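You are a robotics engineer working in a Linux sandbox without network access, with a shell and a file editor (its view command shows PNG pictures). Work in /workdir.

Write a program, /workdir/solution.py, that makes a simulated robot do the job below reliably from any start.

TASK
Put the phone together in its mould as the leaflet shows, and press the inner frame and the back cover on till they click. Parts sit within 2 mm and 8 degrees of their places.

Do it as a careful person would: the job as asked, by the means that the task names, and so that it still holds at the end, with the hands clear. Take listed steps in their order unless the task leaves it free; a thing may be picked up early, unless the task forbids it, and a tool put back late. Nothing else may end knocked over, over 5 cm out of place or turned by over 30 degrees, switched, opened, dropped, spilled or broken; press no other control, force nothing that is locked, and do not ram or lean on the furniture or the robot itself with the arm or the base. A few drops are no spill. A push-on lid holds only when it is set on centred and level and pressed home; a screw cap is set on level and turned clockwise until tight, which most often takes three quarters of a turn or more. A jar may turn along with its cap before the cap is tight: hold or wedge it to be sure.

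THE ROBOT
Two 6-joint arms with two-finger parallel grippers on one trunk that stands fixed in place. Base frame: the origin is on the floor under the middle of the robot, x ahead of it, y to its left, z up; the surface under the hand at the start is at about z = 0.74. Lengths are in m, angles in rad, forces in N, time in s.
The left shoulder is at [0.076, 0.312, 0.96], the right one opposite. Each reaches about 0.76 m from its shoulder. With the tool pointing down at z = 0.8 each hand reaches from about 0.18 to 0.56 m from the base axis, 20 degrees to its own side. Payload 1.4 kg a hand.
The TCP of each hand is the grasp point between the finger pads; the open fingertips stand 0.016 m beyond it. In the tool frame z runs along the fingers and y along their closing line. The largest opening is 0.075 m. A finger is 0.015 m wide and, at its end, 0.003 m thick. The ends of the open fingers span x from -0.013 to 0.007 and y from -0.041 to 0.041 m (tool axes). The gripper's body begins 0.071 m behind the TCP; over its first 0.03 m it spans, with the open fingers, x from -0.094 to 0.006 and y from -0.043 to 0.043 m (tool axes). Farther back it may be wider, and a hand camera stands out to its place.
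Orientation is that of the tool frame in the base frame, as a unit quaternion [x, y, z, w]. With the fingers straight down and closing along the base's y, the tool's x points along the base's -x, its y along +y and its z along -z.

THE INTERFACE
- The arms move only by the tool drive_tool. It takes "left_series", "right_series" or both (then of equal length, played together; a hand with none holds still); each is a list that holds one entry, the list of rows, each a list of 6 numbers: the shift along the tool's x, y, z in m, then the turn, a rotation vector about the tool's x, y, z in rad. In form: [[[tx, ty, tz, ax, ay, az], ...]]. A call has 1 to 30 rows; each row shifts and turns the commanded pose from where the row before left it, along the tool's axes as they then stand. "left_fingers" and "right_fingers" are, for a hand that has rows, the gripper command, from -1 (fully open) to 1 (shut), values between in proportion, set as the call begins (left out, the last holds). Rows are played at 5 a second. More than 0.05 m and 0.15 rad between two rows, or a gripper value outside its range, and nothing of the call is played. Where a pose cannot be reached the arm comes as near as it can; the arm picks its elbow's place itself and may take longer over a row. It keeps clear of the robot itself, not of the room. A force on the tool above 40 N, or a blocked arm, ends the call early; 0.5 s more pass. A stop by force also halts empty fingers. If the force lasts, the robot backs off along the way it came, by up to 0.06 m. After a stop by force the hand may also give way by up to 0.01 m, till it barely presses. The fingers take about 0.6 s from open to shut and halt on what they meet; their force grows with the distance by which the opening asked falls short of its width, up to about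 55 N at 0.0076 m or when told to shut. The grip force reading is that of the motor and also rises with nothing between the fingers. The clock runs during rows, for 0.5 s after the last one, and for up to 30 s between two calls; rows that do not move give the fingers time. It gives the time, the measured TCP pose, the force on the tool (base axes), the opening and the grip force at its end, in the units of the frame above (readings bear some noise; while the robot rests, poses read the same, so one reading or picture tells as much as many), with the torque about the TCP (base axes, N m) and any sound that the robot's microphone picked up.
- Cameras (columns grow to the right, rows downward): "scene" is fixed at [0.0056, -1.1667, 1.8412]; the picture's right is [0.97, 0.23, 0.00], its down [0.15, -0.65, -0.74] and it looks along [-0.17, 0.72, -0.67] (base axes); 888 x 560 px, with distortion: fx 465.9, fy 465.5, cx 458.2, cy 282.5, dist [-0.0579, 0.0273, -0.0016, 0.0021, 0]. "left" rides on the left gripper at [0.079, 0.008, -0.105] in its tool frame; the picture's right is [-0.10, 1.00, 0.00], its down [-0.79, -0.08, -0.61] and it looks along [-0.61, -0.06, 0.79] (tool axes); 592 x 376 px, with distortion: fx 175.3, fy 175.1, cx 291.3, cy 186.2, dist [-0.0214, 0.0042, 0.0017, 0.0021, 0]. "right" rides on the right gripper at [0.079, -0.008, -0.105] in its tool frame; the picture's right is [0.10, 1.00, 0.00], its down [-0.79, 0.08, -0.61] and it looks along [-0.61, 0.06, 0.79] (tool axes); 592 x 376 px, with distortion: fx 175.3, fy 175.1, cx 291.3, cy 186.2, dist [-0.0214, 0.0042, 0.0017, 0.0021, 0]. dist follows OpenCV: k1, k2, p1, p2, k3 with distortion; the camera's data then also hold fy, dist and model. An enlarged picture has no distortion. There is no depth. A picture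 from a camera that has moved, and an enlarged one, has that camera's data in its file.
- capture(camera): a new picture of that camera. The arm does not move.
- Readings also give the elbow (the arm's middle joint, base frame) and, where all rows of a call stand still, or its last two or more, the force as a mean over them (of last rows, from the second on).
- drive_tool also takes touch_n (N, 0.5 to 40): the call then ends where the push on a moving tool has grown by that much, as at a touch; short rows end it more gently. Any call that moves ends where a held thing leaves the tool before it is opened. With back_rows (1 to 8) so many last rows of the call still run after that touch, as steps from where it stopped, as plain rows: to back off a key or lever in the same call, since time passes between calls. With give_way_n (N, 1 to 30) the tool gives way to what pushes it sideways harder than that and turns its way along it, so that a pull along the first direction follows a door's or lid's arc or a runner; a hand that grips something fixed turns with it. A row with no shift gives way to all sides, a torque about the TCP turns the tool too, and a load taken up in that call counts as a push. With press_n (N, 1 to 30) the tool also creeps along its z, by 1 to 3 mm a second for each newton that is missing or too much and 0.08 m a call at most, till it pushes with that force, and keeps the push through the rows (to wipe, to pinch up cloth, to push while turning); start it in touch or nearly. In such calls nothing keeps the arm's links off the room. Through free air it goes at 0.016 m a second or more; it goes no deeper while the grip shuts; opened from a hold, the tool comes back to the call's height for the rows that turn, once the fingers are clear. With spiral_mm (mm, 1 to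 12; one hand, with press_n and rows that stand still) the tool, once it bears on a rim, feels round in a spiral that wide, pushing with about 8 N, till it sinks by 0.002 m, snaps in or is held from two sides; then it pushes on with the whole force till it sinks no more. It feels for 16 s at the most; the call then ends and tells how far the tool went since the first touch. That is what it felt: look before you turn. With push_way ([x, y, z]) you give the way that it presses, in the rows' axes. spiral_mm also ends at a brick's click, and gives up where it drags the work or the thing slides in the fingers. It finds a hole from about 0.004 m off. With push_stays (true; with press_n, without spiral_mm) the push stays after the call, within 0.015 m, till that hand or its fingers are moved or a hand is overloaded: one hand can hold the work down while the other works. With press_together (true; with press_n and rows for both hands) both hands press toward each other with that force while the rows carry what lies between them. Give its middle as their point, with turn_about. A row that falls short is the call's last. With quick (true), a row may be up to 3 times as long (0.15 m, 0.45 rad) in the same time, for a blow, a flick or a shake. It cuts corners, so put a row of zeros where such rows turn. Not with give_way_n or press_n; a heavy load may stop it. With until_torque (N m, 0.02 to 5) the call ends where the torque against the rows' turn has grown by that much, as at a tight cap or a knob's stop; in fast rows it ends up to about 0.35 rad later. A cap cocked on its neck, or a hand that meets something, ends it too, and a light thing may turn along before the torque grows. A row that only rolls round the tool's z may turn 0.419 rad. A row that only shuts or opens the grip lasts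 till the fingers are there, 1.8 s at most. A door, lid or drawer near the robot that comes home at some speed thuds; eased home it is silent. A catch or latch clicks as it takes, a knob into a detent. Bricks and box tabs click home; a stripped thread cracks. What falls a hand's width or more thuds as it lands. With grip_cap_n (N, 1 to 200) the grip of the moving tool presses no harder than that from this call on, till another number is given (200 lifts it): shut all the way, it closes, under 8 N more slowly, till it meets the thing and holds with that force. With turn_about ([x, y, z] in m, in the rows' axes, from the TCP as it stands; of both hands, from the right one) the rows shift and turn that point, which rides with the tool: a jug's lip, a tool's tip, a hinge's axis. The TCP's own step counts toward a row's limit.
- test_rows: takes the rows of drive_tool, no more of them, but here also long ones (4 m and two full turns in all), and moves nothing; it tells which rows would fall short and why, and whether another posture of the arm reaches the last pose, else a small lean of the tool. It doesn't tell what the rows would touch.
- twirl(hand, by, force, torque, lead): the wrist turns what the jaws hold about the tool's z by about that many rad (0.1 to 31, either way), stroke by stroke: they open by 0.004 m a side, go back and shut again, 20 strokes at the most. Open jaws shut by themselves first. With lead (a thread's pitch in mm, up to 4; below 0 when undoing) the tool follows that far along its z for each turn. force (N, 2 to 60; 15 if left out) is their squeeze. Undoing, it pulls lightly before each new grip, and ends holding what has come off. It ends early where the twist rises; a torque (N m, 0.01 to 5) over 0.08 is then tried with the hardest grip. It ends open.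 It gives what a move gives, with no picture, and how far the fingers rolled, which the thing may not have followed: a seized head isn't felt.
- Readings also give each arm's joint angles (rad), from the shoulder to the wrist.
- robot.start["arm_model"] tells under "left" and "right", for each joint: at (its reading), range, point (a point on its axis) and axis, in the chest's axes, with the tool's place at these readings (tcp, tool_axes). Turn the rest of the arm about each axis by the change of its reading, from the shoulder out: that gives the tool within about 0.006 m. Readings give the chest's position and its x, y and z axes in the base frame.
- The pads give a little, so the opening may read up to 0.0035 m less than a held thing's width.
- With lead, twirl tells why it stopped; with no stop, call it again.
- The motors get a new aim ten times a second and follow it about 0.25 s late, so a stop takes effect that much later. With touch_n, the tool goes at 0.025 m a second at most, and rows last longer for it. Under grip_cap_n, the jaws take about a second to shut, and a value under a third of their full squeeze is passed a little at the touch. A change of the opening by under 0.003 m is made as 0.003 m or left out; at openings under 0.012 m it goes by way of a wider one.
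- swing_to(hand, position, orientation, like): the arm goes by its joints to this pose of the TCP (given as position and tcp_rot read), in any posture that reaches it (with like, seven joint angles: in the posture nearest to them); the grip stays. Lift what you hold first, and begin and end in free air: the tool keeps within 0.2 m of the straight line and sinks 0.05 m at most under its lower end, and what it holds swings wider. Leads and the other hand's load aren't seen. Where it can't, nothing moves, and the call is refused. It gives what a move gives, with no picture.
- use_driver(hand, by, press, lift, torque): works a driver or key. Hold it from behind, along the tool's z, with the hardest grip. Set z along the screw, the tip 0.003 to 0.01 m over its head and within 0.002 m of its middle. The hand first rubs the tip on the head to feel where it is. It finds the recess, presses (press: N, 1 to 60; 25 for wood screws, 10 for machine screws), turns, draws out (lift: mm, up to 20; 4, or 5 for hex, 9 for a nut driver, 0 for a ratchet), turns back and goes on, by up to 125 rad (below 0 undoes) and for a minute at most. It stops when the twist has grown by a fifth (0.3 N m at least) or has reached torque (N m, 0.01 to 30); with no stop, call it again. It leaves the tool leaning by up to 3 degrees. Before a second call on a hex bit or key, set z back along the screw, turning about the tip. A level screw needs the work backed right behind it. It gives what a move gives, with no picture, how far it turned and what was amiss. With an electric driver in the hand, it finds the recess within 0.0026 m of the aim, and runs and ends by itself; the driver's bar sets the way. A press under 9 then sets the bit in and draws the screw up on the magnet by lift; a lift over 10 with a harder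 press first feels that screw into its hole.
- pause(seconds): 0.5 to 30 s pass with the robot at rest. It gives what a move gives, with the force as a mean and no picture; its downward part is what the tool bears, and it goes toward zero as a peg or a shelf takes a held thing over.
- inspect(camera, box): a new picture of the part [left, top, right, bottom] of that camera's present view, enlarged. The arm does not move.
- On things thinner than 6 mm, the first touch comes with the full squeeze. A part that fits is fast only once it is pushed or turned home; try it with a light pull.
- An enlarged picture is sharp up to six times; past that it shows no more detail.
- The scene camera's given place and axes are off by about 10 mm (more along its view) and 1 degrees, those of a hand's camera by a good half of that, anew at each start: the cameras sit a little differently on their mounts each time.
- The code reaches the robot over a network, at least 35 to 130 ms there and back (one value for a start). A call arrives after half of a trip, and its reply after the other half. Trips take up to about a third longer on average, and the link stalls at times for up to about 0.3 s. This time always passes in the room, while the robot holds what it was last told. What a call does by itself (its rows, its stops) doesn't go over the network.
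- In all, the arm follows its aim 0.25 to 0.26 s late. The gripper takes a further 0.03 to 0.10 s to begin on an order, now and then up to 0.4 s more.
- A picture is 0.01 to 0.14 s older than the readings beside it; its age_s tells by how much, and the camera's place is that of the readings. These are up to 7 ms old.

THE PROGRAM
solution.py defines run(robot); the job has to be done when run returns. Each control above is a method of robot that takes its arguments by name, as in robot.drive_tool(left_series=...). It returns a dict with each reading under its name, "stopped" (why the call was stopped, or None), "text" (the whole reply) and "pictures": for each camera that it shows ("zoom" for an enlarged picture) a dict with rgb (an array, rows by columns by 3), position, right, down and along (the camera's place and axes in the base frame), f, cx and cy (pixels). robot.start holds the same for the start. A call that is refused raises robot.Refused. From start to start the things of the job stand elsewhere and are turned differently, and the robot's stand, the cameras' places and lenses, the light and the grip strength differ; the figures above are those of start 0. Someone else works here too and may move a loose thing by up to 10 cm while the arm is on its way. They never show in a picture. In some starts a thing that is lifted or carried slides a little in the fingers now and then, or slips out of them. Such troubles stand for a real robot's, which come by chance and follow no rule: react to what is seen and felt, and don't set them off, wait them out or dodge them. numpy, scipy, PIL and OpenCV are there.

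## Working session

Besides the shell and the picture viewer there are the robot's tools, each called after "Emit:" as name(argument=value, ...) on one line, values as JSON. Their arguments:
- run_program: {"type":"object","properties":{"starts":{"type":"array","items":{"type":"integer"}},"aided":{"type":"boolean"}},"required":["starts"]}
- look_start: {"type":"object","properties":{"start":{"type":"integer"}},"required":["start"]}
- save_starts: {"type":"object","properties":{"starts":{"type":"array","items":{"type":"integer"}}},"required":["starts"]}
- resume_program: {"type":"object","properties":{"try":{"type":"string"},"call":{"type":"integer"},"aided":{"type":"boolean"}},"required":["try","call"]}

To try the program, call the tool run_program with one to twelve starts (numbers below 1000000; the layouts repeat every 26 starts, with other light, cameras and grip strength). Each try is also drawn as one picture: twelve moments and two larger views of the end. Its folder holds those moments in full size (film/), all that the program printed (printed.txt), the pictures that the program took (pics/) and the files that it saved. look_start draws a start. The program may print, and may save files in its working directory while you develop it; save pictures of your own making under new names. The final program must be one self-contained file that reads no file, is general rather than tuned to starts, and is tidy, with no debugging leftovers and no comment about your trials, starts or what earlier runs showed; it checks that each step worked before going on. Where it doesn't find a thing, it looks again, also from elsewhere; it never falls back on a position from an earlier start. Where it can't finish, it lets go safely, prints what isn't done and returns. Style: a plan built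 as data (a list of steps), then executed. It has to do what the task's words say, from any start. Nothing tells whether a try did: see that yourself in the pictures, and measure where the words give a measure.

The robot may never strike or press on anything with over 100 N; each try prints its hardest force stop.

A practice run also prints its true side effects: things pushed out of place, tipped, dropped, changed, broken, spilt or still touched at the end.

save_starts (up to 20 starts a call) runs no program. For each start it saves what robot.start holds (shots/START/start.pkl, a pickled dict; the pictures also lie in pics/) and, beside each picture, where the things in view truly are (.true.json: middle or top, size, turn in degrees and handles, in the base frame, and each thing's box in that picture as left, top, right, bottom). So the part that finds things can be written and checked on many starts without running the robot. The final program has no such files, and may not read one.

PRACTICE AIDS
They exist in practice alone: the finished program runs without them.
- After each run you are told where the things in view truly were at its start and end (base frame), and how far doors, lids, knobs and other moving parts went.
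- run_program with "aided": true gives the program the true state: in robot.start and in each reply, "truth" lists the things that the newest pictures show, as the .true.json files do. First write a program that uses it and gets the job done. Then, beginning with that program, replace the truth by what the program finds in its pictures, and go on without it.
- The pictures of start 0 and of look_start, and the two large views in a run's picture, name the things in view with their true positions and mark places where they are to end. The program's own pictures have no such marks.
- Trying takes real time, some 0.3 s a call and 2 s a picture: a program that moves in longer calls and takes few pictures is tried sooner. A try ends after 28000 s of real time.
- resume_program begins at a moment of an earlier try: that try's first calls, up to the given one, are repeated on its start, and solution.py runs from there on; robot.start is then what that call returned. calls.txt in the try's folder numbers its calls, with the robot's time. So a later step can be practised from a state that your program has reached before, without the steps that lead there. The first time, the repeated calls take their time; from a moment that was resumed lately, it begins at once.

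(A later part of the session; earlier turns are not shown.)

```bash
cd /workdir && cat src/20_models.py; cat src/10_edges.py
```

```text
# ---------------------------------------------------------------- the phone

TABLE, MAT, PEDESTAL, FLOOR, RIB_TOP, RIM_TOP, GUIDE_TOP = -13.0, -10.0, -3.2, 2.0, 3.8, 4.5, 10.0
PLAY = 0.3
BLUE, METAL, BLACK = (15, 75, 170), (150, 158, 172), (36, 38, 44)
CORNERS = list(itertools.product((-1, 1), repeat=2))


@dataclass(eq=False)
class Part:
    """A part's frame has its origin in the middle of its underside."""
    name: str
    size: tuple
    place: tuple
    paint: list
    marks: Edges           # the edges that show against any ground
    outline: Edges = None  # those that its pocket hides
    symmetry: int = 1      # how many of its turns look alike; 0 for all
    ribs: str = ""         # the sides on which its pocket's rib stands free
    holds: list = None     # what it can be taken by, the best first: x, y, length, width, the fingertips' height, top
    bulk: tuple = None     # where it has its full height: x, y, length, width
    top: tuple = None      # a point on which it can be pushed
    proud: float = 0.0     # how far it stands above its place till it is pressed on
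    hover: float = 2.2     # how far above its place it is let go, if the fingers have room
    shy: tuple = (0, 0)    # the side of its place on which it is least likely to catch on something

    def __post_init__(self):
        self.holds = self.holds or [(0, 0, *self.size[:2], 0.45, self.size[2])]
        self.top = self.top or (0, 0, self.size[2])
        self.edges, self.small = self.marks + self.outline if self.outline else self.marks, max(self.size) < 20
        self.seat, self.solid = flat(*self.place), block(*(self.bulk or (0, 0, *self.size[:2])), 0, self.size[2])

    def box(self, margin=0.0):
        w, h = np.array(self.size[:2]) / 2 + margin
        return np.r_[area(-w, w, -h, h, 0, 2), area(-w, w, -h, h, self.size[2], 2)]


def logic_board():
    shields = [patch(-2.9, 13, *span, [(0, 3.5)], ANY) for span in ((4.6, 16.4), (-17.4, 1.4))]
    plugs = [patch(-13.5, -11.75, *span, [(0, 2.55)], WARM, 0.5, sides="NSE") for span in ((7.5, 14.65), (-4.55, 2.65))]
    return Part("logic board", (30, 39, 3.5), (45, -11, FLOOR),
                [((45, 95, 65), area(-13, -5, -18, 18, 1)), (METAL, area(-1, 11, -15, 14, 3))],
                join(shields + plugs), rect(0, 0, 30, 39, [(0, 0.5), (0, 1.3)], GREEN, 2),
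                ribs="NE", holds=[(0, 0, 30, 39, -0.35, 1.3)], bulk=(5, -0.5, 16, 34), top=(3, -4, 3.5))


def charging_board():
    marks = (patch(-11.9, -0.75, 5.05, 10.95, [(0, 1.4), (0, 3.9)], DARK, step=0.7, sides="NSE")
             + patch(-12, -5.2, -11.9, -4.35, [(0, 1.4), (0, 3.9)], ANY, 1.5, 0.7, "NSE"))
    return Part("charging board", (24, 28, 4), (-59, 16.5, FLOOR),
                [((190, 140, 50), area(1, 10, -12, 12, 1)), (BLACK, area(-10, -2, 6.5, 9.5, 4, 2))],
                marks, rect(0, 0, 24, 28, [(0, 0.5), (0, 1.2)], WARM, 2, 1),
                ribs="S", holds=[(0, 0, 24, 28, -0.25, 1.3)], bulk=(-6.5, -0.6, 11, 23), top=(3, 0, 1.3))


def camera(name, width, height, can, lens, x, y, ribs):
    marks = (disc(0, 0, lens, [(0, can + 0.2), (0, height)], DARK, 32)
             + rect(0, 0, width - 0.2, width - 0.2, [(0, can)], ANY, step=width / 14))
    return Part(name, (width, width, height), (x, y, FLOOR),
                [(BLACK, ring(0.58 * lens, 0.58 * lens, height, 3)), (METAL, ring(0.78 * width, 0.78 * width, can, 2))],
                marks, symmetry=4, ribs=ribs, holds=[(0, 0, width, width, can / 5 - 0.3, can)])


def sounder(name, size, height, plate, x, y):
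    return Part(name, (*size, height), (x, y, FLOOR),
                [(BLACK, ring(*np.add(size, plate) / 2, height)), (METAL, ring(*np.multiply(plate, 0.6), height, 3))],
                rect(0, 0, *plate, [(0, height)], BRIGHT, 1.3, sum(plate) / 35),
                rect(0, 0, *size, [(0, 0.4), (0, height - 0.4)], DARK, 1.2, sum(size) / 30), symmetry=2, ribs="N")


def motor():
    return Part("motor", (10, 10, 4), (-59, -4.7, FLOOR), [((145, 35, 35), area(-2, 2, -2, 2, 4))],
                disc(0, 0, 7.6, [(0, 4)], RED, 32) + disc(0, 0, 10.05, [(0, 3.55)], ANY, 32), symmetry=0, ribs="EW")


def battery():
    marks = patch(-5.37, 25, -22.5, -13.44, [(0, 3.95)], BRIGHT) + rect(33, 9, 4, 36, [(0, 4)], WARM, 0, 1, "W")
    outline = (rect(-2, 0, 66, 55.6, [(0, 0.3), (0, 3.7)], DARK, 2, 2, "NSW")
               + rect(33, 0, 4, 56, [(0, 0), (0, 4)], WARM, 2, 2, "E"))
    return Part("battery", (70, 56, 4), (-8, 0, FLOOR),
                [(BLACK, area(-31, 27, -9, 24, 4)), ((190, 165, 50), area(33, 33, 0, 25, 4))], marks, outline)


def inner_frame():
    contacts = [rect(x, y, 3.25, 2.3, [(0, 4.5)], WARM, 0.5, 1) for x in (-67.85, -49.9, 67.55) for y in (-5.8, -25.8)]
    outline = (rect(0, 0, 149.1, 67.5, [(0, 1.4), (0, 3.95), (-0.7, 4.3)], DARK, 9, 3)
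               + rect(-7.5, 0, 73.4, 64.9, [(0, 4), (0, 4.1)], WARM, 7, 3, "EW", True))
    return Part("inner frame", (150, 68, 4.5), (0, 0, 3.5),
                [((42, 48, 90), np.r_[area(-71, -48, 0, 28, 4.5), area(31, 70, 5, 9, 4.5)]),
                 ((105, 112, 150), area(38, 55, -21, -2, 4.5))],
                join(contacts) + patch(34.65, 58.7, -24.85, 1.17, [(0, 4.5)], BRIGHT), outline,
                holds=[(0, 0, 150, 68, 0.8, 4.5), (51.9, 0, 45.4, 20, 0.35, 4.5)], top=(35, 5, 4.5), proud=1.3, hover=4.2,
                shy=(-0.7, -0.7))


def back_cover():
    marks = (patch(34.67, 72.4, 9.68, 30.4, [(0, 1.5), (0, 3.4)], ANY, 4.5)
             + disc(45, 21, 9, [(0, 3.6)], BRIGHT) + disc(63.5, 21, 12.15, [(0, 3.6)], BRIGHT)
             + rect(0, 0, 150, 68, [(0, 0), (0, 1.5)], WARM, 9, 2.5))
    return Part("back cover", (150, 68, 1.5), (0, 0, 7.5),
                [((200, 105, 60), area(-68, 68, -28, 4, 1.5, 5)), (BLACK, area(53, 55, 12, 29, 3.4, 3))], marks,
                holds=[(0, 0, 150, 68, -1.5, 1.5), (53.5, 17.5, 36, 5, 1.7, 3.5)], proud=1.3)


LOUDSPEAKER = sounder("loudspeaker", (24, 19), 4.4, (15.05, 13.5), -59, -21.5)
INNER_PARTS = [
    logic_board(), charging_board(),
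    camera("large camera", 15, 5.4, 3.85, 11.95, 63.5, 21, "SW"),
    camera("small camera", 11, 5.05, 3.6, 8.3, 45, 21, "NSEW"),
    sounder("earpiece", (8.5, 15), 4, (5.35, 10.55), 67.5, -21),
    camera("selfie camera", 8, 4.1, 2.9, 5.45, 67.5, -3.5, "NS"),
    motor(), LOUDSPEAKER, battery(),
]
FRAME, COVER = LIDS = [inner_frame(), back_cover()]
PARTS = INNER_PARTS + LIDS
GUIDES = [solid for a, b in CORNERS for solid in (block(69 * a, 37.3 * b, 24.6, 6, 0, GUIDE_TOP),
                                                  block(78.3 * a, 28.8 * b, 6, 23, 0, GUIDE_TOP))]
WALLS = ([block(0, 0, 184, 102, MAT, 0), block(0, 0, 150, 68, 0, RIB_TOP)]
         + [block(0, 33 * side, 150, 2, 0, RIM_TOP) for side in (-1, 1)]
         + [block(74 * side, 0, 2, 68, 0, RIM_TOP) for side in (-1, 1)])
GROUND = [block(0, 0, 480, 270, TABLE, MAT), block(0, 0, 4000, 4000, TABLE - 20, TABLE)]


def guide_edges():
    wall, found = [(0, 0), (0, GUIDE_TOP)], []
    for a, b in CORNERS:
        found += [line((58 * a, 40.3 * b), (79 * a, 40.3 * b), (0, b), wall, DARK, 2),
                  line((81.3 * a, 18.5 * b), (81.3 * a, 38 * b), (a, 0), wall, DARK, 2),
                  line((56.7 * a, 37.3 * b), (56.7 * a, 39.5 * b), (-a, 0), wall, DARK, 1),
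                  line((78.3 * a, 17.4 * b), (80.5 * a, 17.4 * b), (0, -b), wall, DARK, 1)]
    return join(found)


def chassis_edges(filled):
    """The edges that the chassis shows with these parts in it."""
    found = [rect(-8, 16 * side, 60, 9, [(0, FLOOR + 0.05)], BRIGHT, step=2) for side in (-1, 1)]
    found.append(rect(0, 0, 150, 68, [(0, 0), (0, RIM_TOP - 0.8), (-0.7, RIM_TOP - 0.1)], DARK, trim=20, step=2.5))
    for part in INNER_PARTS:
        box = (*part.place[:2], part.size[0] + 2 * PLAY, part.size[1] + 2 * PLAY)
        step = 1.2 + part.size[0] / 40
        if part not in filled:
            found.append(rect(*box, [(0, FLOOR), (0, FLOOR + 1.3), (-0.6, RIB_TOP)], DARK, 1.2, step, hole=True))
        if part.ribs:
            found.append(rect(*box, [(1, FLOOR), (1, RIB_TOP)], DARK, 0.5, step, part.ribs))
    return join(found)


PLATE = rect(0, 0, 184, 102, [(-0.87, -0.2), (-0.1, -0.97)], WARM, trim=8, step=2.5)
MOULD = PLATE + guide_edges()
PLATE_PAINT = [(METAL, ring(172, 92, 0)), (BLUE, ring(205, 122, MAT))]
MAT_EDGE = rect(0, 0, 479.8, 269.7, [(0, -11.9), (0, -10.7)], COOL, trim=10, step=3)
RULER = edges(np.c_[np.linspace(-220, 220, 89), np.full(89, -126)], np.tile((1, 0), (89, 1)), [(0, MAT - 0.1)], STROKE)
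MAT_PAINT = [(BLUE, ring(440, 230, MAT, 7)), (BLUE, ring(360, 160, MAT))]


# ---------------------------------------------------------------- the hand, in the tool's frame

TIP, WIDEST = 16.0, 75.0
FACE, FRONT, BACK = 5.05, 7.0, -8.0    # the x of a finger's front as it is seen, and of its pad's two edges
DOWN = pose(turn=(0, np.pi, 0))
# Cross-sections of a finger: z, the x of its back, its thickness.
FINGER = np.array([(TIP, -6.52, 2.69), (-11.7, -29.7, 7.53), (-30, -45, 14.95), (-71, -80, 32)])


def finger_corners(opening, side, section):
    z, back, thickness = FINGER[section]
    pad = opening / 2 + 0.13
    return np.array([(x, side * y, z) for x in (FACE, back) for y in (pad, pad + thickness)])


def finger_edges(opening):
    found = []
    for side in (-1, 1):
        tip, knee, root = (finger_corners(opening, side, k) for k in range(3))
        outward = np.array([0.0, side, 0])
        found += [ridge(tip[1], knee[1], outward, 20), ridge(knee[1], root[1], outward, 20),
                  ridge(tip[0], tip[1], np.array([0.5, 0, 1]), 6),
                  ridge(tip[0], tip[2], -outward, 10), ridge(tip[2], knee[2], -outward, 20)]
    return join(found)


def finger_points(closed, opened):
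    """Points of the space that the fingers' ends sweep between two openings."""
    points = []
    for z in TIP - np.array([0, 1.5, 3, 5, 8, 12, 20]):
        back, thickness = (np.interp(-z, -FINGER[:, 0], FINGER[:, k]) for k in (1, 2))
        points.append(area(min(back, BACK), FRONT, closed / 2, opened / 2 + thickness, z, 5))
    return np.concatenate(points + [p * (1, -1, 1) for p in points])


def hand_solids(opening):
    fingers = [hull(np.r_[finger_corners(opening, side, k), finger_corners(opening, side, k + 1)])
               for side in (-1, 1) for k in range(3)]
    return fingers + [block(-44, 0, 100, 90, -200, -71)]


def camera_mount(side):
    s = 1 if side == "right" else -1
    return from_axes([[0.0967 * s, 0.9953, 0], [-0.7871, 0.0768 * s, -0.6121], [-0.6092, 0.0588 * s, 0.7908]],
                     (79, -7.4 * s, -104.75))


# ---------------------------------------------------------------- edge models

# How the colour changes on leaving a shape, as weights of red, green and blue.
# ANY takes any change, and STROKE is the middle of a thin white line.
DARK, BRIGHT, WARM, COOL, RED, GREEN, ANY, STROKE = range(8)
CUES = np.array([[1, 1, 1], [-1, -1, -1], [-1.8, 0, 1.5], [1.8, 0, -1.5], [-1.5, 1.5, 1], [1, -2, 1.5], [0, 0, 0],
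                 [3, 2, 0]], np.float32) / 3


@dataclass
class Edges:
    """Samples along outlines. Each has three corners of its cross-section, of which the
    outermost as seen from the camera makes the edge."""
    corners: np.ndarray
    normals: np.ndarray
    tangents: np.ndarray
    cues: np.ndarray

    def __add__(self, other):
        return Edges(*(np.concatenate(pair) for pair in zip(vars(self).values(), vars(other).values())))

    def __getitem__(self, keep):
        return Edges(*(column[keep] for column in vars(self).values()))

    @property
    def radius(self):
        return np.linalg.norm(self.corners[:, 0, :2], axis=1).max()

    def thinned(self, count):
        return self[np.unique(np.linspace(0, len(self.cues) - 1, count).astype(int))]

    def moved(self, T):
        return Edges(carry(T, self.corners), self.normals @ T[:3, :3].T, self.tangents @ T[:3, :3].T, self.cues)

    def seen_from(self, eye):
        outward = np.einsum("nkc,nc->nk", unit(self.corners - eye), self.normals)
        return self.corners[np.arange(len(outward)), outward.argmax(1)]


def edges(points, normals, section, cue):
    """section: (outward offset, height) of the corners of the outline's cross-section."""
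    section = np.array((list(section) * 3)[:3], float)
    normals = np.c_[normals, np.zeros(len(normals))]
    corners = np.c_[points, np.zeros(len(points))][:, None] + normals[:, None] * section[None, :, :1]
    corners[..., 2] = section[:, 1]
    return Edges(corners, normals, np.cross(normals, (0, 0, 1)), np.full(len(points), cue))


def line(a, b, normal, section, cue, step=1.5):
    count = max(2, int(np.hypot(b[0] - a[0], b[1] - a[1]) / step) + 1)
    return edges(np.linspace(a, b, count), np.tile(normal, (count, 1)), section, cue)


def rect(x, y, w, h, section, cue, trim=0.8, step=1.5, sides="NSEW", hole=False):
    found = []
    for side in sides:
        n = np.array({"N": (0, 1), "S": (0, -1), "E": (1, 0), "W": (-1, 0)}[side], float)
        middle = np.array([x, y]) + n * (w / 2, h / 2)
        half = np.abs(n[::-1]) * (w / 2 - trim, h / 2 - trim)
        found.append(line(middle - half, middle + half, -n if hole else n, section, cue, step))
    return join(found)


def patch(x0, x1, y0, y1, section, cue, trim=0.8, step=1.2, sides="NSEW"):
    return rect((x0 + x1) / 2, (y0 + y1) / 2, x1 - x0, y1 - y0, section, cue, trim, step, sides)


def disc(x, y, diameter, section, cue, count=20):
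    a = np.arange(count) * 2 * np.pi / count
    normals = np.c_[np.cos(a), np.sin(a)]
    return edges((x, y) + normals * diameter / 2, normals, section, cue)


def ridge(a, b, normal, count):
    """A dark edge in space from a to b, without its very ends."""
    points = np.linspace(a, b, count + 2)[1:-1]
    tangent = unit(np.subtract(b, a))
    normal = unit(normal - tangent * (tangent @ normal))
    return Edges(np.stack([points] * 3, 1), np.tile(normal, (count, 1)), np.tile(tangent, (count, 1)),
                 np.full(count, DARK))


def join(items):
    items = list(items)
    return sum(items[1:], items[0])


def area(x0, x1, y0, y1, z, count=4):
    return np.array([(x, y, z) for x in np.linspace(x0, x1, count) for y in np.linspace(y0, y1, count)])


def ring(w, h, z, count=5):
    points = area(-w / 2, w / 2, -h / 2, h / 2, z, count)
    return points[np.isclose(np.abs(points[:, :2]), (w / 2, h / 2)).any(1)]


def block(x, y, w, h, z0, z1):
    """A box as half-spaces: rows (n, d) with n . p + d <= 0 inside."""
    return np.array([[1, 0, 0, -x - w / 2], [-1, 0, 0, x - w / 2], [0, 1, 0, -y - h / 2],
                     [0, -1, 0, y - h / 2], [0, 0, 1, -z1], [0, 0, -1, z0]], float)


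def hull(points):
    return np.unique(ConvexHull(points).equations.round(6), axis=0)


def placed(solids, T):
    back = inv(T)
    return [solid @ back for solid in solids]


def lift_over(points, blocks, beside, above):
    """How far the points have to rise to clear upright blocks by these margins."""
    blocks = np.array(blocks)
    outside = blocks[..., :3] @ points.T + blocks[..., 3:]
    return np.where(outside[:, :4].max(1) < beside, above - outside[:, 4], 0).max()


def hidden(points, eye, solids, margin=0.3):
    """Which points have one of the convex solids between them and the eye."""
    rays = eye - points
    blocked = np.zeros(len(points), bool)
    for solid in solids:
        height = points @ solid[:, :3].T + solid[:, 3] - margin
        rate = rays @ solid[:, :3].T
        t = -height / np.where(np.abs(rate) < 1e-9, 1e-9, rate)
        enter = np.where(rate < 0, t, 0).max(1).clip(0)
        leave = np.where(rate >= 0, t, 1).min(1)
        blocked |= enter < leave
    return blocked


# ---------------------------------------------------------------- fitting models to pictures

def likeness(rgb, colour):
    """From 0 to 1, how well pixels go with a colour, allowing for shade and colour cast."""
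    total, due = rgb.sum(-1) + 40, sum(colour) + 40
    tint = ((rgb + 13) / total[..., None] - (np.array(colour) + 13) / due) / 0.13
    return np.exp(-0.5 * ((tint ** 2).sum(-1) + (np.log(total / due) / 0.7) ** 2)).astype(np.float32)


class Picture:
    """A picture without distortion; points are given in the camera's frame."""

    def __init__(self, data):
        self.f, self.centre = data["f"], np.array([data["cx"], data["cy"]])
        self.rgb = np.asarray(data["rgb"], np.float32)
        self.size = np.array(self.rgb.shape[1::-1])

    def project(self, points):
        return self.centre + self.f * points[..., :2] / np.maximum(points[..., 2:], 1e-3)

    def shows(self, points, border=0.0):
        uv = self.project(points)
        return (points[..., 2] > 20) & (uv >= border).all(-1) & (uv <= self.size - 1 - border).all(-1)

    def sample(self, uv, blur=0.0):
        rgb = cv2.GaussianBlur(self.rgb, (0, 0), blur) if blur else self.rgb
        flat_uv = uv.reshape(len(uv), -1, 2).astype(np.float32)
        colours = cv2.remap(rgb, flat_uv, None, cv2.INTER_LINEAR, borderMode=cv2.BORDER_REPLICATE)
        return colours.reshape(uv.shape[:-1] + (3,))


class Probe:
    """The colour steps across a model's edges in one picture, within reach (mm) of where they are due."""
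    STEP = 0.5

    def __init__(self, picture, points, model, T, reach):
        seen = carry(T, points)
        uv = picture.project(seen)
        along = unit(picture.project(carry(T, points + 0.1 * model.tangents)) - uv)
        across = along[:, ::-1] * (1, -1)
        outward = picture.project(carry(T, points + 0.1 * model.normals)) - uv
        across *= np.sign((outward * across).sum(1, keepdims=True))
        self.scale, self.endwise = picture.f / seen[:, 2], np.abs(model.normals[:, 0]) > 0.7
        towards = (np.c_[across, -(across * seen[:, :2]).sum(1) / seen[:, 2]] * self.scale[:, None]) @ T[:3, :3]
        # How far (px) each sample moves across its edge with a shift or turn of the model in its own frame.
        self.slopes = np.c_[towards, np.cross(points, towards)]
        self.reach = np.maximum(reach * self.scale, 1.5)
        count = int(np.ceil((min(self.reach.max(), 120) + 3) / self.STEP))
        self.offsets = np.arange(-count, count + 1) * self.STEP
        spots = uv[:, None] + self.offsets[:, None] * across[:, None]
        colours = sum(picture.sample(spots + k * along[:, None]) for k in (-2, -1, 0, 1, 2)) / 5
        change = gaussian_filter1d(colours, 1.3, axis=1, order=1, mode="nearest") / self.STEP
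        self.rise = np.where(model.cues[:, None] == ANY, np.sqrt((change ** 2).mean(2)),
                             np.einsum("nkc,nc->nk", change, CUES[model.cues]))
        strokes = model.cues == STROKE
        self.rise[strokes] = -gaussian_filter1d(self.rise[strokes], 1.3, axis=1, order=1, mode="nearest") / self.STEP
        self.contrast = self.rise / (gaussian_filter1d(colours.mean(2), 4, axis=1, mode="nearest") + 15)
        self.contrast[((spots < 1) | (spots > picture.size - 2)).any(2)] = 0

    def matches(self):
        """For each sample the offset (px) of the best step, and whether there is a clear one."""
        rows = np.arange(len(self.scale))
        peak = np.zeros_like(self.rise, bool)
        peak[:, 1:-1] = (self.rise[:, 1:-1] > self.rise[:, :-2]) & (self.rise[:, 1:-1] >= self.rise[:, 2:])
        away = np.abs(self.offsets) / self.reach[:, None]
        worth = np.where(peak & (away <= 1), np.minimum(self.contrast, 0.25) * (1 - 0.5 * away), 0)
        best = worth.argmax(1).clip(1, len(self.offsets) - 2)
        before, at, after = (self.rise[rows, best + k] for k in (-1, 0, 1))
        fine = np.clip((before - after) / np.minimum(2 * (before - 2 * at + after), -1e-6), -0.5, 0.5)
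        return self.offsets[best] + fine * self.STEP, (worth[rows, best] > 0.02) & (at > 1.5)

    def support(self, moves):
        """For each of a cloud of small moves of the model (rows of twists), how well its samples then lie on steps."""
        shifts = moves @ self.slopes.T / self.STEP
        width = 2 * int(np.median(shifts.std(0)) / 5 + 1) + 1
        worth = np.minimum(self.contrast / 0.08, 1).clip(0).astype(np.float32)
        worth = cv2.blur(cv2.dilate(worth, np.ones((1, width), np.uint8)), (width, 1))
        worth -= worth.mean(1, keepdims=True)
        columns = np.rint(shifts + len(self.offsets) // 2).astype(int).clip(0, len(self.offsets) - 1)
        return worth[np.arange(len(self.scale)), columns].sum(1)


@dataclass
class Fit:
    """A pose, the share and the count of edge samples that bear it out, and its covariance."""
    T: np.ndarray
    share: float = 0.0
    count: int = 0
    doubt: np.ndarray = None


def covariance(doubt):
    return np.diag(np.square(doubt)) if np.ndim(doubt) == 1 else doubt


def narrowing(reach, least=0.45):
    """The reaches for a fit that begins with this one."""
    return [*np.geomspace(max(reach, 0.8), least, int(np.log(max(reach, 0.8) / least) / 0.45) + 2), least]


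@dataclass
class Sight:
    """Pictures from one place. T takes the frame in which models are posed to the camera's frame;
    solids, in the camera's frame, may hide them."""
    pictures: list
    T: np.ndarray
    solids: list

    @property
    def eye(self):
        return inv(self.T)[:3, 3]

    def probes(self, model, T, reach):
        T = self.T @ T
        points = model.seen_from(inv(T)[:3, 3])
        free = ~hidden(carry(T, points), np.zeros(3), self.solids)
        made = []
        for picture in sorted(self.pictures, key=lambda p: -p.f):
            inside = free & picture.shows(carry(T, points), 4)
            if inside.any():
                made.append(Probe(picture, points[inside], model[inside], T, reach))
                free &= ~inside
        return made

    def search(self, model, T, doubt):
        """Tries poses within the doubt of T at random, and closes in on one in which many of the model's edges are met."""
        doubt, move = 1.5 * covariance(doubt), np.zeros(6)
        spread = np.sqrt(np.diag(doubt))
        found = self.probes(model.thinned(250), T, 3 * (spread[:3].max() + spread[3:].max() * model.radius))
        for count in (4000, 2000, 1200, 800, 800) if found else ():
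            moves = DICE.multivariate_normal(move, doubt, count, check_valid="ignore")
            best = moves[np.argsort(sum(p.support(moves) for p in found))[-30:]]
            move, doubt = best[-8:].mean(0), 1.3 * np.cov(best.T)
        return T @ pose(move[:3], move[3:])

    def seek(self, model, T, doubt, reach, grain=0.1, shift=0.0):
        """The best of a few fits that begin with a search, which goes farther than the doubt by a shift in the model's plane."""
        wider = covariance(doubt) + covariance([shift, shift, 0, 0, 0, 0])
        return max((self.fit(model, self.search(model, T, wider), doubt, narrowing(reach), T, grain) for _ in range(5)),
                   key=lambda found: found.count)

    def fit(self, model, T, doubt, reaches=(1.2, 0.7, 0.4), prior=None, grain=0.1):
        """Refines the pose T of a model. doubt: how far it may lie from the prior pose (T if none is given),
        along and about the model's axes. grain (mm): how little a single sample is to be trusted."""
        prior, doubt = T if prior is None else prior, covariance(doubt)
        stiffness = np.linalg.inv(doubt)
        for reach in reaches:
            found = self.probes(model, T, reach)
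            if not found:
                return Fit(prior, doubt=doubt)
            offsets, clear = (np.concatenate(x) for x in zip(*(p.matches() for p in found)))
            slopes = np.concatenate([p.slopes for p in found])
            scale = np.concatenate([p.scale for p in found])
            noise = np.hypot(0.3, grain * scale)
            strayed, move = twist(inv(prior) @ T), np.zeros(6)
            for width in (reach, reach / 2, reach / 3, reach / 4, reach / 4):
                miss = (offsets - slopes @ move) / np.maximum(width * scale, 0.5)
                weights = clear / (1 + miss ** 2) ** 2 / noise ** 2 / 4
                normal = slopes.T @ (slopes * weights[:, None]) + stiffness
                move = np.linalg.solve(normal, slopes.T @ (weights * offsets) - stiffness @ strayed)
            T = T @ pose(move[:3], move[3:])
        met = clear & (np.abs(offsets - slopes @ move) < np.maximum(0.2 * scale, 0.7))
        # A model that lies off along one of its axes still meets all its edges that run that way.
        endwise = np.concatenate([p.endwise for p in found])
        poorer = min((met[kind].sum() + 5) / (kind.sum() + 5) for kind in (endwise, ~endwise))
        return Fit(T, min(met.mean(), 1.25 * poorer), int(met.sum()), np.linalg.inv(normal))

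    def top_view(self, middle, half, z, scale):
        """A square of the plane at height z as seen from above, and where in it something is seen."""
        steps = np.arange(-half, half + 1) / scale
        x, y = np.meshgrid(middle[0] + steps, middle[1] + steps)
        points = carry(self.T, np.dstack([x, y, np.full_like(x, z)]))
        view, seen = np.zeros(x.shape + (3,), np.float32), np.zeros(x.shape, bool)
        for picture in sorted(self.pictures, key=lambda p: p.f):
            inside = picture.shows(points, 1)
            if inside.any():
                blur = max(0.4 * picture.f / np.median(points[inside, 2]) / scale, 0.3)
                view[inside] = picture.sample(picture.project(points), blur)[inside]
                seen |= inside
        coarse = points[::4, ::4]
        blocked = hidden(coarse.reshape(-1, 3), np.zeros(3), self.solids, 1.5).reshape(coarse.shape[:2])
        seen &= ~np.kron(blocked, np.ones((4, 4), bool))[:len(x), :len(x)]
        return view, cv2.erode(seen.astype(np.uint8), np.ones((5, 5), np.uint8))

    def locate(self, model, paint, middle, reach, z, yaws, scale):
        """The few level poses at height z, within reach of middle, in which a model's edges and its paint (pairs of
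        a colour and points) are best met, the best first. scale (px/mm) sets how nearly they have to be met."""
        model, eye = model.thinned(70), self.eye
        level = z + model.corners[..., 2].mean()
        inner, margin = int(reach * scale), int((model.radius + 8) * scale) + 1
        view, seen = self.top_view(middle, inner + margin, level, scale)
        size = 2 * inner + 1
        light = cv2.GaussianBlur(view.mean(2), (0, 0), 2.5) + 15
        slope = [cv2.Sobel(view, -1, *d) * (seen / light / 8)[..., None] for d in ((1, 0), (0, 1))]
        painted = [likeness(view, colour) * seen / len(points) / len(paint) for colour, points in paint]

        @functools.lru_cache(None)
        def steps(cue, way):
            c, s = np.cos(way * np.pi / 12), np.sin(way * np.pi / 12)
            across, along = c * slope[0] + s * slope[1], c * slope[1] - s * slope[0]
            if cue == ANY:
                step = np.sqrt((across ** 2).mean(2)) - np.sqrt((along ** 2).mean(2))
            else:
                step = across @ CUES[cue] - np.abs(along @ CUES[cue])
            met = cv2.dilate((step / (step.clip(0) + 0.04)).clip(0).astype(np.float32), np.ones((2, 2), np.uint8))
            return (met - 0.5 * cv2.blur(met, (13, 13))) / len(model.cues)

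        def window(layer, point):
            ray = point - eye
            spot = (eye + ray * (level - eye[2]) / ray[2])[:2] - middle
            u, v = np.rint(spot * scale + margin + 0.25).astype(int).clip(0, 2 * margin)
            return layer[v:v + size, u:u + size]

        scores = []
        for yaw in yaws:
            T = flat(*middle, z, yaw)
            posed = model.moved(T)
            ways = np.rint(np.arctan2(posed.normals[:, 1], posed.normals[:, 0]) * 12 / np.pi).astype(int) % 24
            scores.append(sum(window(steps(*kind), p) for p, *kind in zip(posed.seen_from(eye), posed.cues, ways))
                          + sum(window(layer, p) for layer, (_, ps) in zip(painted, paint) for p in carry(T, ps)))
        best, turns, found = np.max(scores, 0).astype(np.float32) / 2, np.argmax(scores, 0), []
        for _ in range(3):
            _, top, _, (u, v) = cv2.minMaxLoc(best)
            found.append(Fit(flat(*(middle + (np.array([u, v]) - inner) / scale), z, yaws[turns[v, u]]), top))
            cv2.circle(best, (u, v), int(model.radius * scale / 2) + 2, 0, -1)
        return found
```

```bash
cd /workdir && cat src/90_dev.py | head -230; ls runs/049_start175 runs/049_start175/film | head -60
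```

```text
import pickle, time, traceback, copy, base64, zlib
np.set_printoptions(precision=2, suppress=True, linewidth=220)
D6 = np.array([1, 1, 1, 1 / DEG, 1 / DEG, 1 / DEG])
LOG, LOOKS, CALLS, FITS, BENCH, PENDING = [], [], [0], [None], [None], []


def show(w):
    if isinstance(w, (float, np.floating)):
        return "%.2f" % w
    if isinstance(w, np.ndarray) and w.shape == (6,):
        return "[" + " ".join("%.2f" % v for v in w * D6) + "]"
    if isinstance(w, (list, tuple)):
        return "(" + " ".join(show(v) for v in w) + ")"
    if isinstance(w, Part):
        return w.name
    return str(w)


def note(*words):
    LOG.append(" ".join(show(w) for w in words))
    with open("log.txt", "a") as f:
        f.write(LOG[-1] + "\n")


def around(cls, name):
    def deco(f):
        if hasattr(cls, name):
            inner = getattr(cls, name)
            setattr(cls, name, functools.wraps(inner)(lambda self, *a, **k: f(lambda: inner(self, *a, **k), self, *a, **k)))
    return deco


@around(Sight, "fit")
def _(call, self, model, *a, **k):
    found = call()
    FITS[0] = (model, found, self.T.copy())
    return found


@around(Sight, "seek")
def _(call, self, model, *a, **k):
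    found = call()
    FITS[0] = (model, found, self.T.copy())
    return found


@around(Bench, "__init__")
def _(call, self, robot):
    BENCH[0] = self
    call()


@around(Bench, "sight")
def _(call, self, *a):
    sight, arm = call(), self.active
    LOOKS.append(dict(T=sight.T.copy(), solids=sight.solids, pictures=[
        dict(f=p.f, cx=p.centre[0], cy=p.centre[1], png=cv2.imencode(".jpg", p.rgb.astype(np.uint8), [cv2.IMWRITE_JPEG_QUALITY, 96, cv2.IMWRITE_JPEG_SAMPLING_FACTOR, cv2.IMWRITE_JPEG_SAMPLING_FACTOR_444])[1]) for p in sight.pictures],
        mount=arm.mount, side=arm.side, opening=arm.opening, q=arm.q, held=self.held and self.held.name, in_hand=self.in_hand,
        fits=[], fitted=[p.name for p in self.fitted], loose={p.name: self.poses[p] for p in self.loose}, call=CALLS[0]))
    return sight


def keep_fit(name, ok=True):
    if FITS[0] and LOOKS:
        model, found, eye = FITS[0]
        LOOKS[-1]["fits"].append(dict(name=name, ok=ok, model={k: v.astype(np.float32) if v.dtype == float else v for k, v in vars(model).items()} if name not in ("mat", "mould") else None,
                                      found=vars(found), eye=eye))


@around(Bench, "observe")
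def _(call, self, sight, thing, model, *a, **k):
    FITS[0] = None
    ok = call()
    if FITS[0]:
        f = FITS[0][1]
        target = isinstance(thing, Part) and len(a) == 4
        if target or not isinstance(thing, Part):
            keep_fit(show(thing), ok)
            name = show(thing)[:3]
            if thing == "mat":
                name = "rul" if (model.cues == STROKE).all() else "mat" if (model.cues == COOL).all() else "all"
            elif thing == "mould" and not (model.cues == WARM).any():
                name = "cha"
            PENDING.append("%s%s %.2f/%d" % ("" if ok else "!", name, f.share, f.count) + (" " + show(twist(self.poses[thing] if ok else f.T)) if target else ""))
        else:
            PENDING.append("+" if ok else "-")
    return ok


@around(Bench, "look")
def _(call, self, *a, **k):
    arm = self.active
    before, mould = arm.tip, self.poses.get("mould")
    PENDING.clear()
    try:
        return call()
    finally:
        moved = np.linalg.norm((self.mould - mould)[:2, 3]) if mould is not None else 0
        if LOOKS:
            LOOKS[-1].update(tool=arm.tool, mould=self.poses.get("mould"))
        note(f"  L{len(LOOKS) - 1}{arm.side[0]} t{NOW[0]:.0f} c{CALLS[0]} tip", arm.tip.round(1), "d", (arm.tip - before).round(1), " ".join(PENDING).replace("+ ", "+").replace("- ", "-"), "MOULD MOVED %.1f" % moved if moved > .4 else "")


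@around(Bench, "acquire")
def _(call, self, arm):
    call()
    note("acquire", arm.side, twist(inv(camera_mount(arm.side)) @ arm.mount), twist(arm.errors.frame()), "c", CALLS[0])


@around(Bench, "spot_mould")
def _(call, self, *a):
    call()
    note("MOULD", self.mould_known, twist(self.mould) if self.mould_known else "")


@around(Bench, "candidates")
def _(call, self, part, *a):
    found = call()
    note("cand", part, [(f.share, *f.T[:3, 3], yaw_of(f.T) / DEG) for f in found[:3]])
    return found


@around(Hands, "choose_grip")
def _(call, self, part, goal):
    t = time.process_time()
    grip = call()
    lean = twist(inv(grip.spot) @ grip.tool @ DOWN) * D6
    elbows = [grip.arm.errors.posture(T @ grip.tool)[2] for T in (self.lying(part), goal)]
    note("PICK", part, grip.arm.side, "spot", twist(grip.spot), "roll/pitch", lean[3:5].round(0), "elbows", elbows, "cost", grip.cost, "cpu", time.process_time() - t, "c", CALLS[0])
    self.dev_grip = (part, grip)
    return grip


@around(Arm, "fingers")
def _(call, self, opening):
    call()
    if abs(self.opening - opening) > 1:
        note("  FINGERS", opening, "got", self.opening, "c", CALLS[0])


@around(Arm, "grip")
def _(call, self, forces):
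    b = BENCH[0]
    part, grip = b.dev_grip
    miss = twist(inv(b.lying(part) @ grip.spot) @ self.tool @ inv(grip.tool) @ grip.spot)
    before = self.tip
    call()
    note("  CLOSED at", miss, "opening", self.opening, "of", grip.width, "kick", (self.tip - before).round(1))


@around(Hands, "let_go")
def _(call, self, spare):
    note("  RELEASE", self.held, twist(inv(self.seat(self.held)) @ self.active.tool @ self.righted()), "spare", spare, "c", CALLS[0])
    before = self.active.tip
    call()
    LOG[-1] += ""
    note("     kick", (self.active.tip - before).round(1))


HOPS = []


@around(Arm, "hop")
def _(call, self, T):
    call()
    tips = pose((0, 0, TIP))
    HOPS.append((CALLS[0], self.side, self.q, self.posture(T), self.bias, (self.tool @ tips - T @ tips)[:3, 3]))


@around(Hands, "home_in")
def _(call, self, *a):
    n = len(HOPS)
    try:
        call()
    finally:
        e = np.array([h[-1] for h in HOPS[n:]]).reshape(-1, 3)
        note("  HOPS", len(e), "first", e[:1].round(1).ravel(), "rms", np.sqrt((e[1:] ** 2).mean(0)).round(1) if len(e) > 1 else "", "bias", str((self.active.bias / DEG).round(1)))


@around(Arm, "push")
def _(call, self, *a):
    c = CALLS[0]
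    call()
    note("  PUSH clicks", self.clicks, "calls", CALLS[0] - c, "tip", self.tip.round(1))


@around(Arm, "take_aim")
def _(call, self):
    note("  AIM", self.side, "c", CALLS[0])
    call()


@around(Hands, "view_of_held")
def _(call, self, sight):
    f = call()
    keep_fit("held")
    note("     held %.2f/%d" % (f.share, f.count), self.active.opening, twist(f.T), "to seat", twist(inv(self.seat(self.held)) @ self.active.tool @ self.in_hand))
    return f


@around(Hands, "see_held")
def _(call, self):
    before = self.in_hand
    call()
    if self.in_hand is not before:
        note("  SLID", twist(inv(before) @ self.in_hand))


@around(Hands, "pick")
def _(call, self, part, goal):
    call()
    grip = self.grip
    note("  IN HAND", twist(inv(grip.spot) @ inv(self.in_hand) @ inv(grip.tool) @ grip.spot))


@around(Hands, "offset")
def _(call, self, part):
    T = call()
    sd = np.sqrt(np.diag(self.belief.P[self.belief.slots[part], self.belief.slots[part]]))
    note("  OFFSET", part, twist(T), "sd z", sd[2], "c", CALLS[0])
    return T


@around(Hands, "coax")
def _(call, self, part, offset):
    note("  COAX", part)
    call()
runs/049_start175:
calls.txt
film
film.png
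hops.pkl
log.txt
looks.pkl
pics
printed.txt
solution.py
state_156.pkl
state_210.pkl
state_266.pkl
state_28.pkl
state_319.pkl
state_336.pkl
state_457.pkl
state_46.pkl
state_538.pkl
state_638.pkl
state_677.pkl
state_710.pkl
state_745.pkl
state_827.pkl
state_99.pkl

runs/049_start175/film:
00_0s.png
01_71s.png
02_103s.png
03_151s.png
04_218s.png
05_277s.png
06_394s.png
07_491s.png
08_695s.png
09_970s.png
10_1077s.png
11_1261s.png
```

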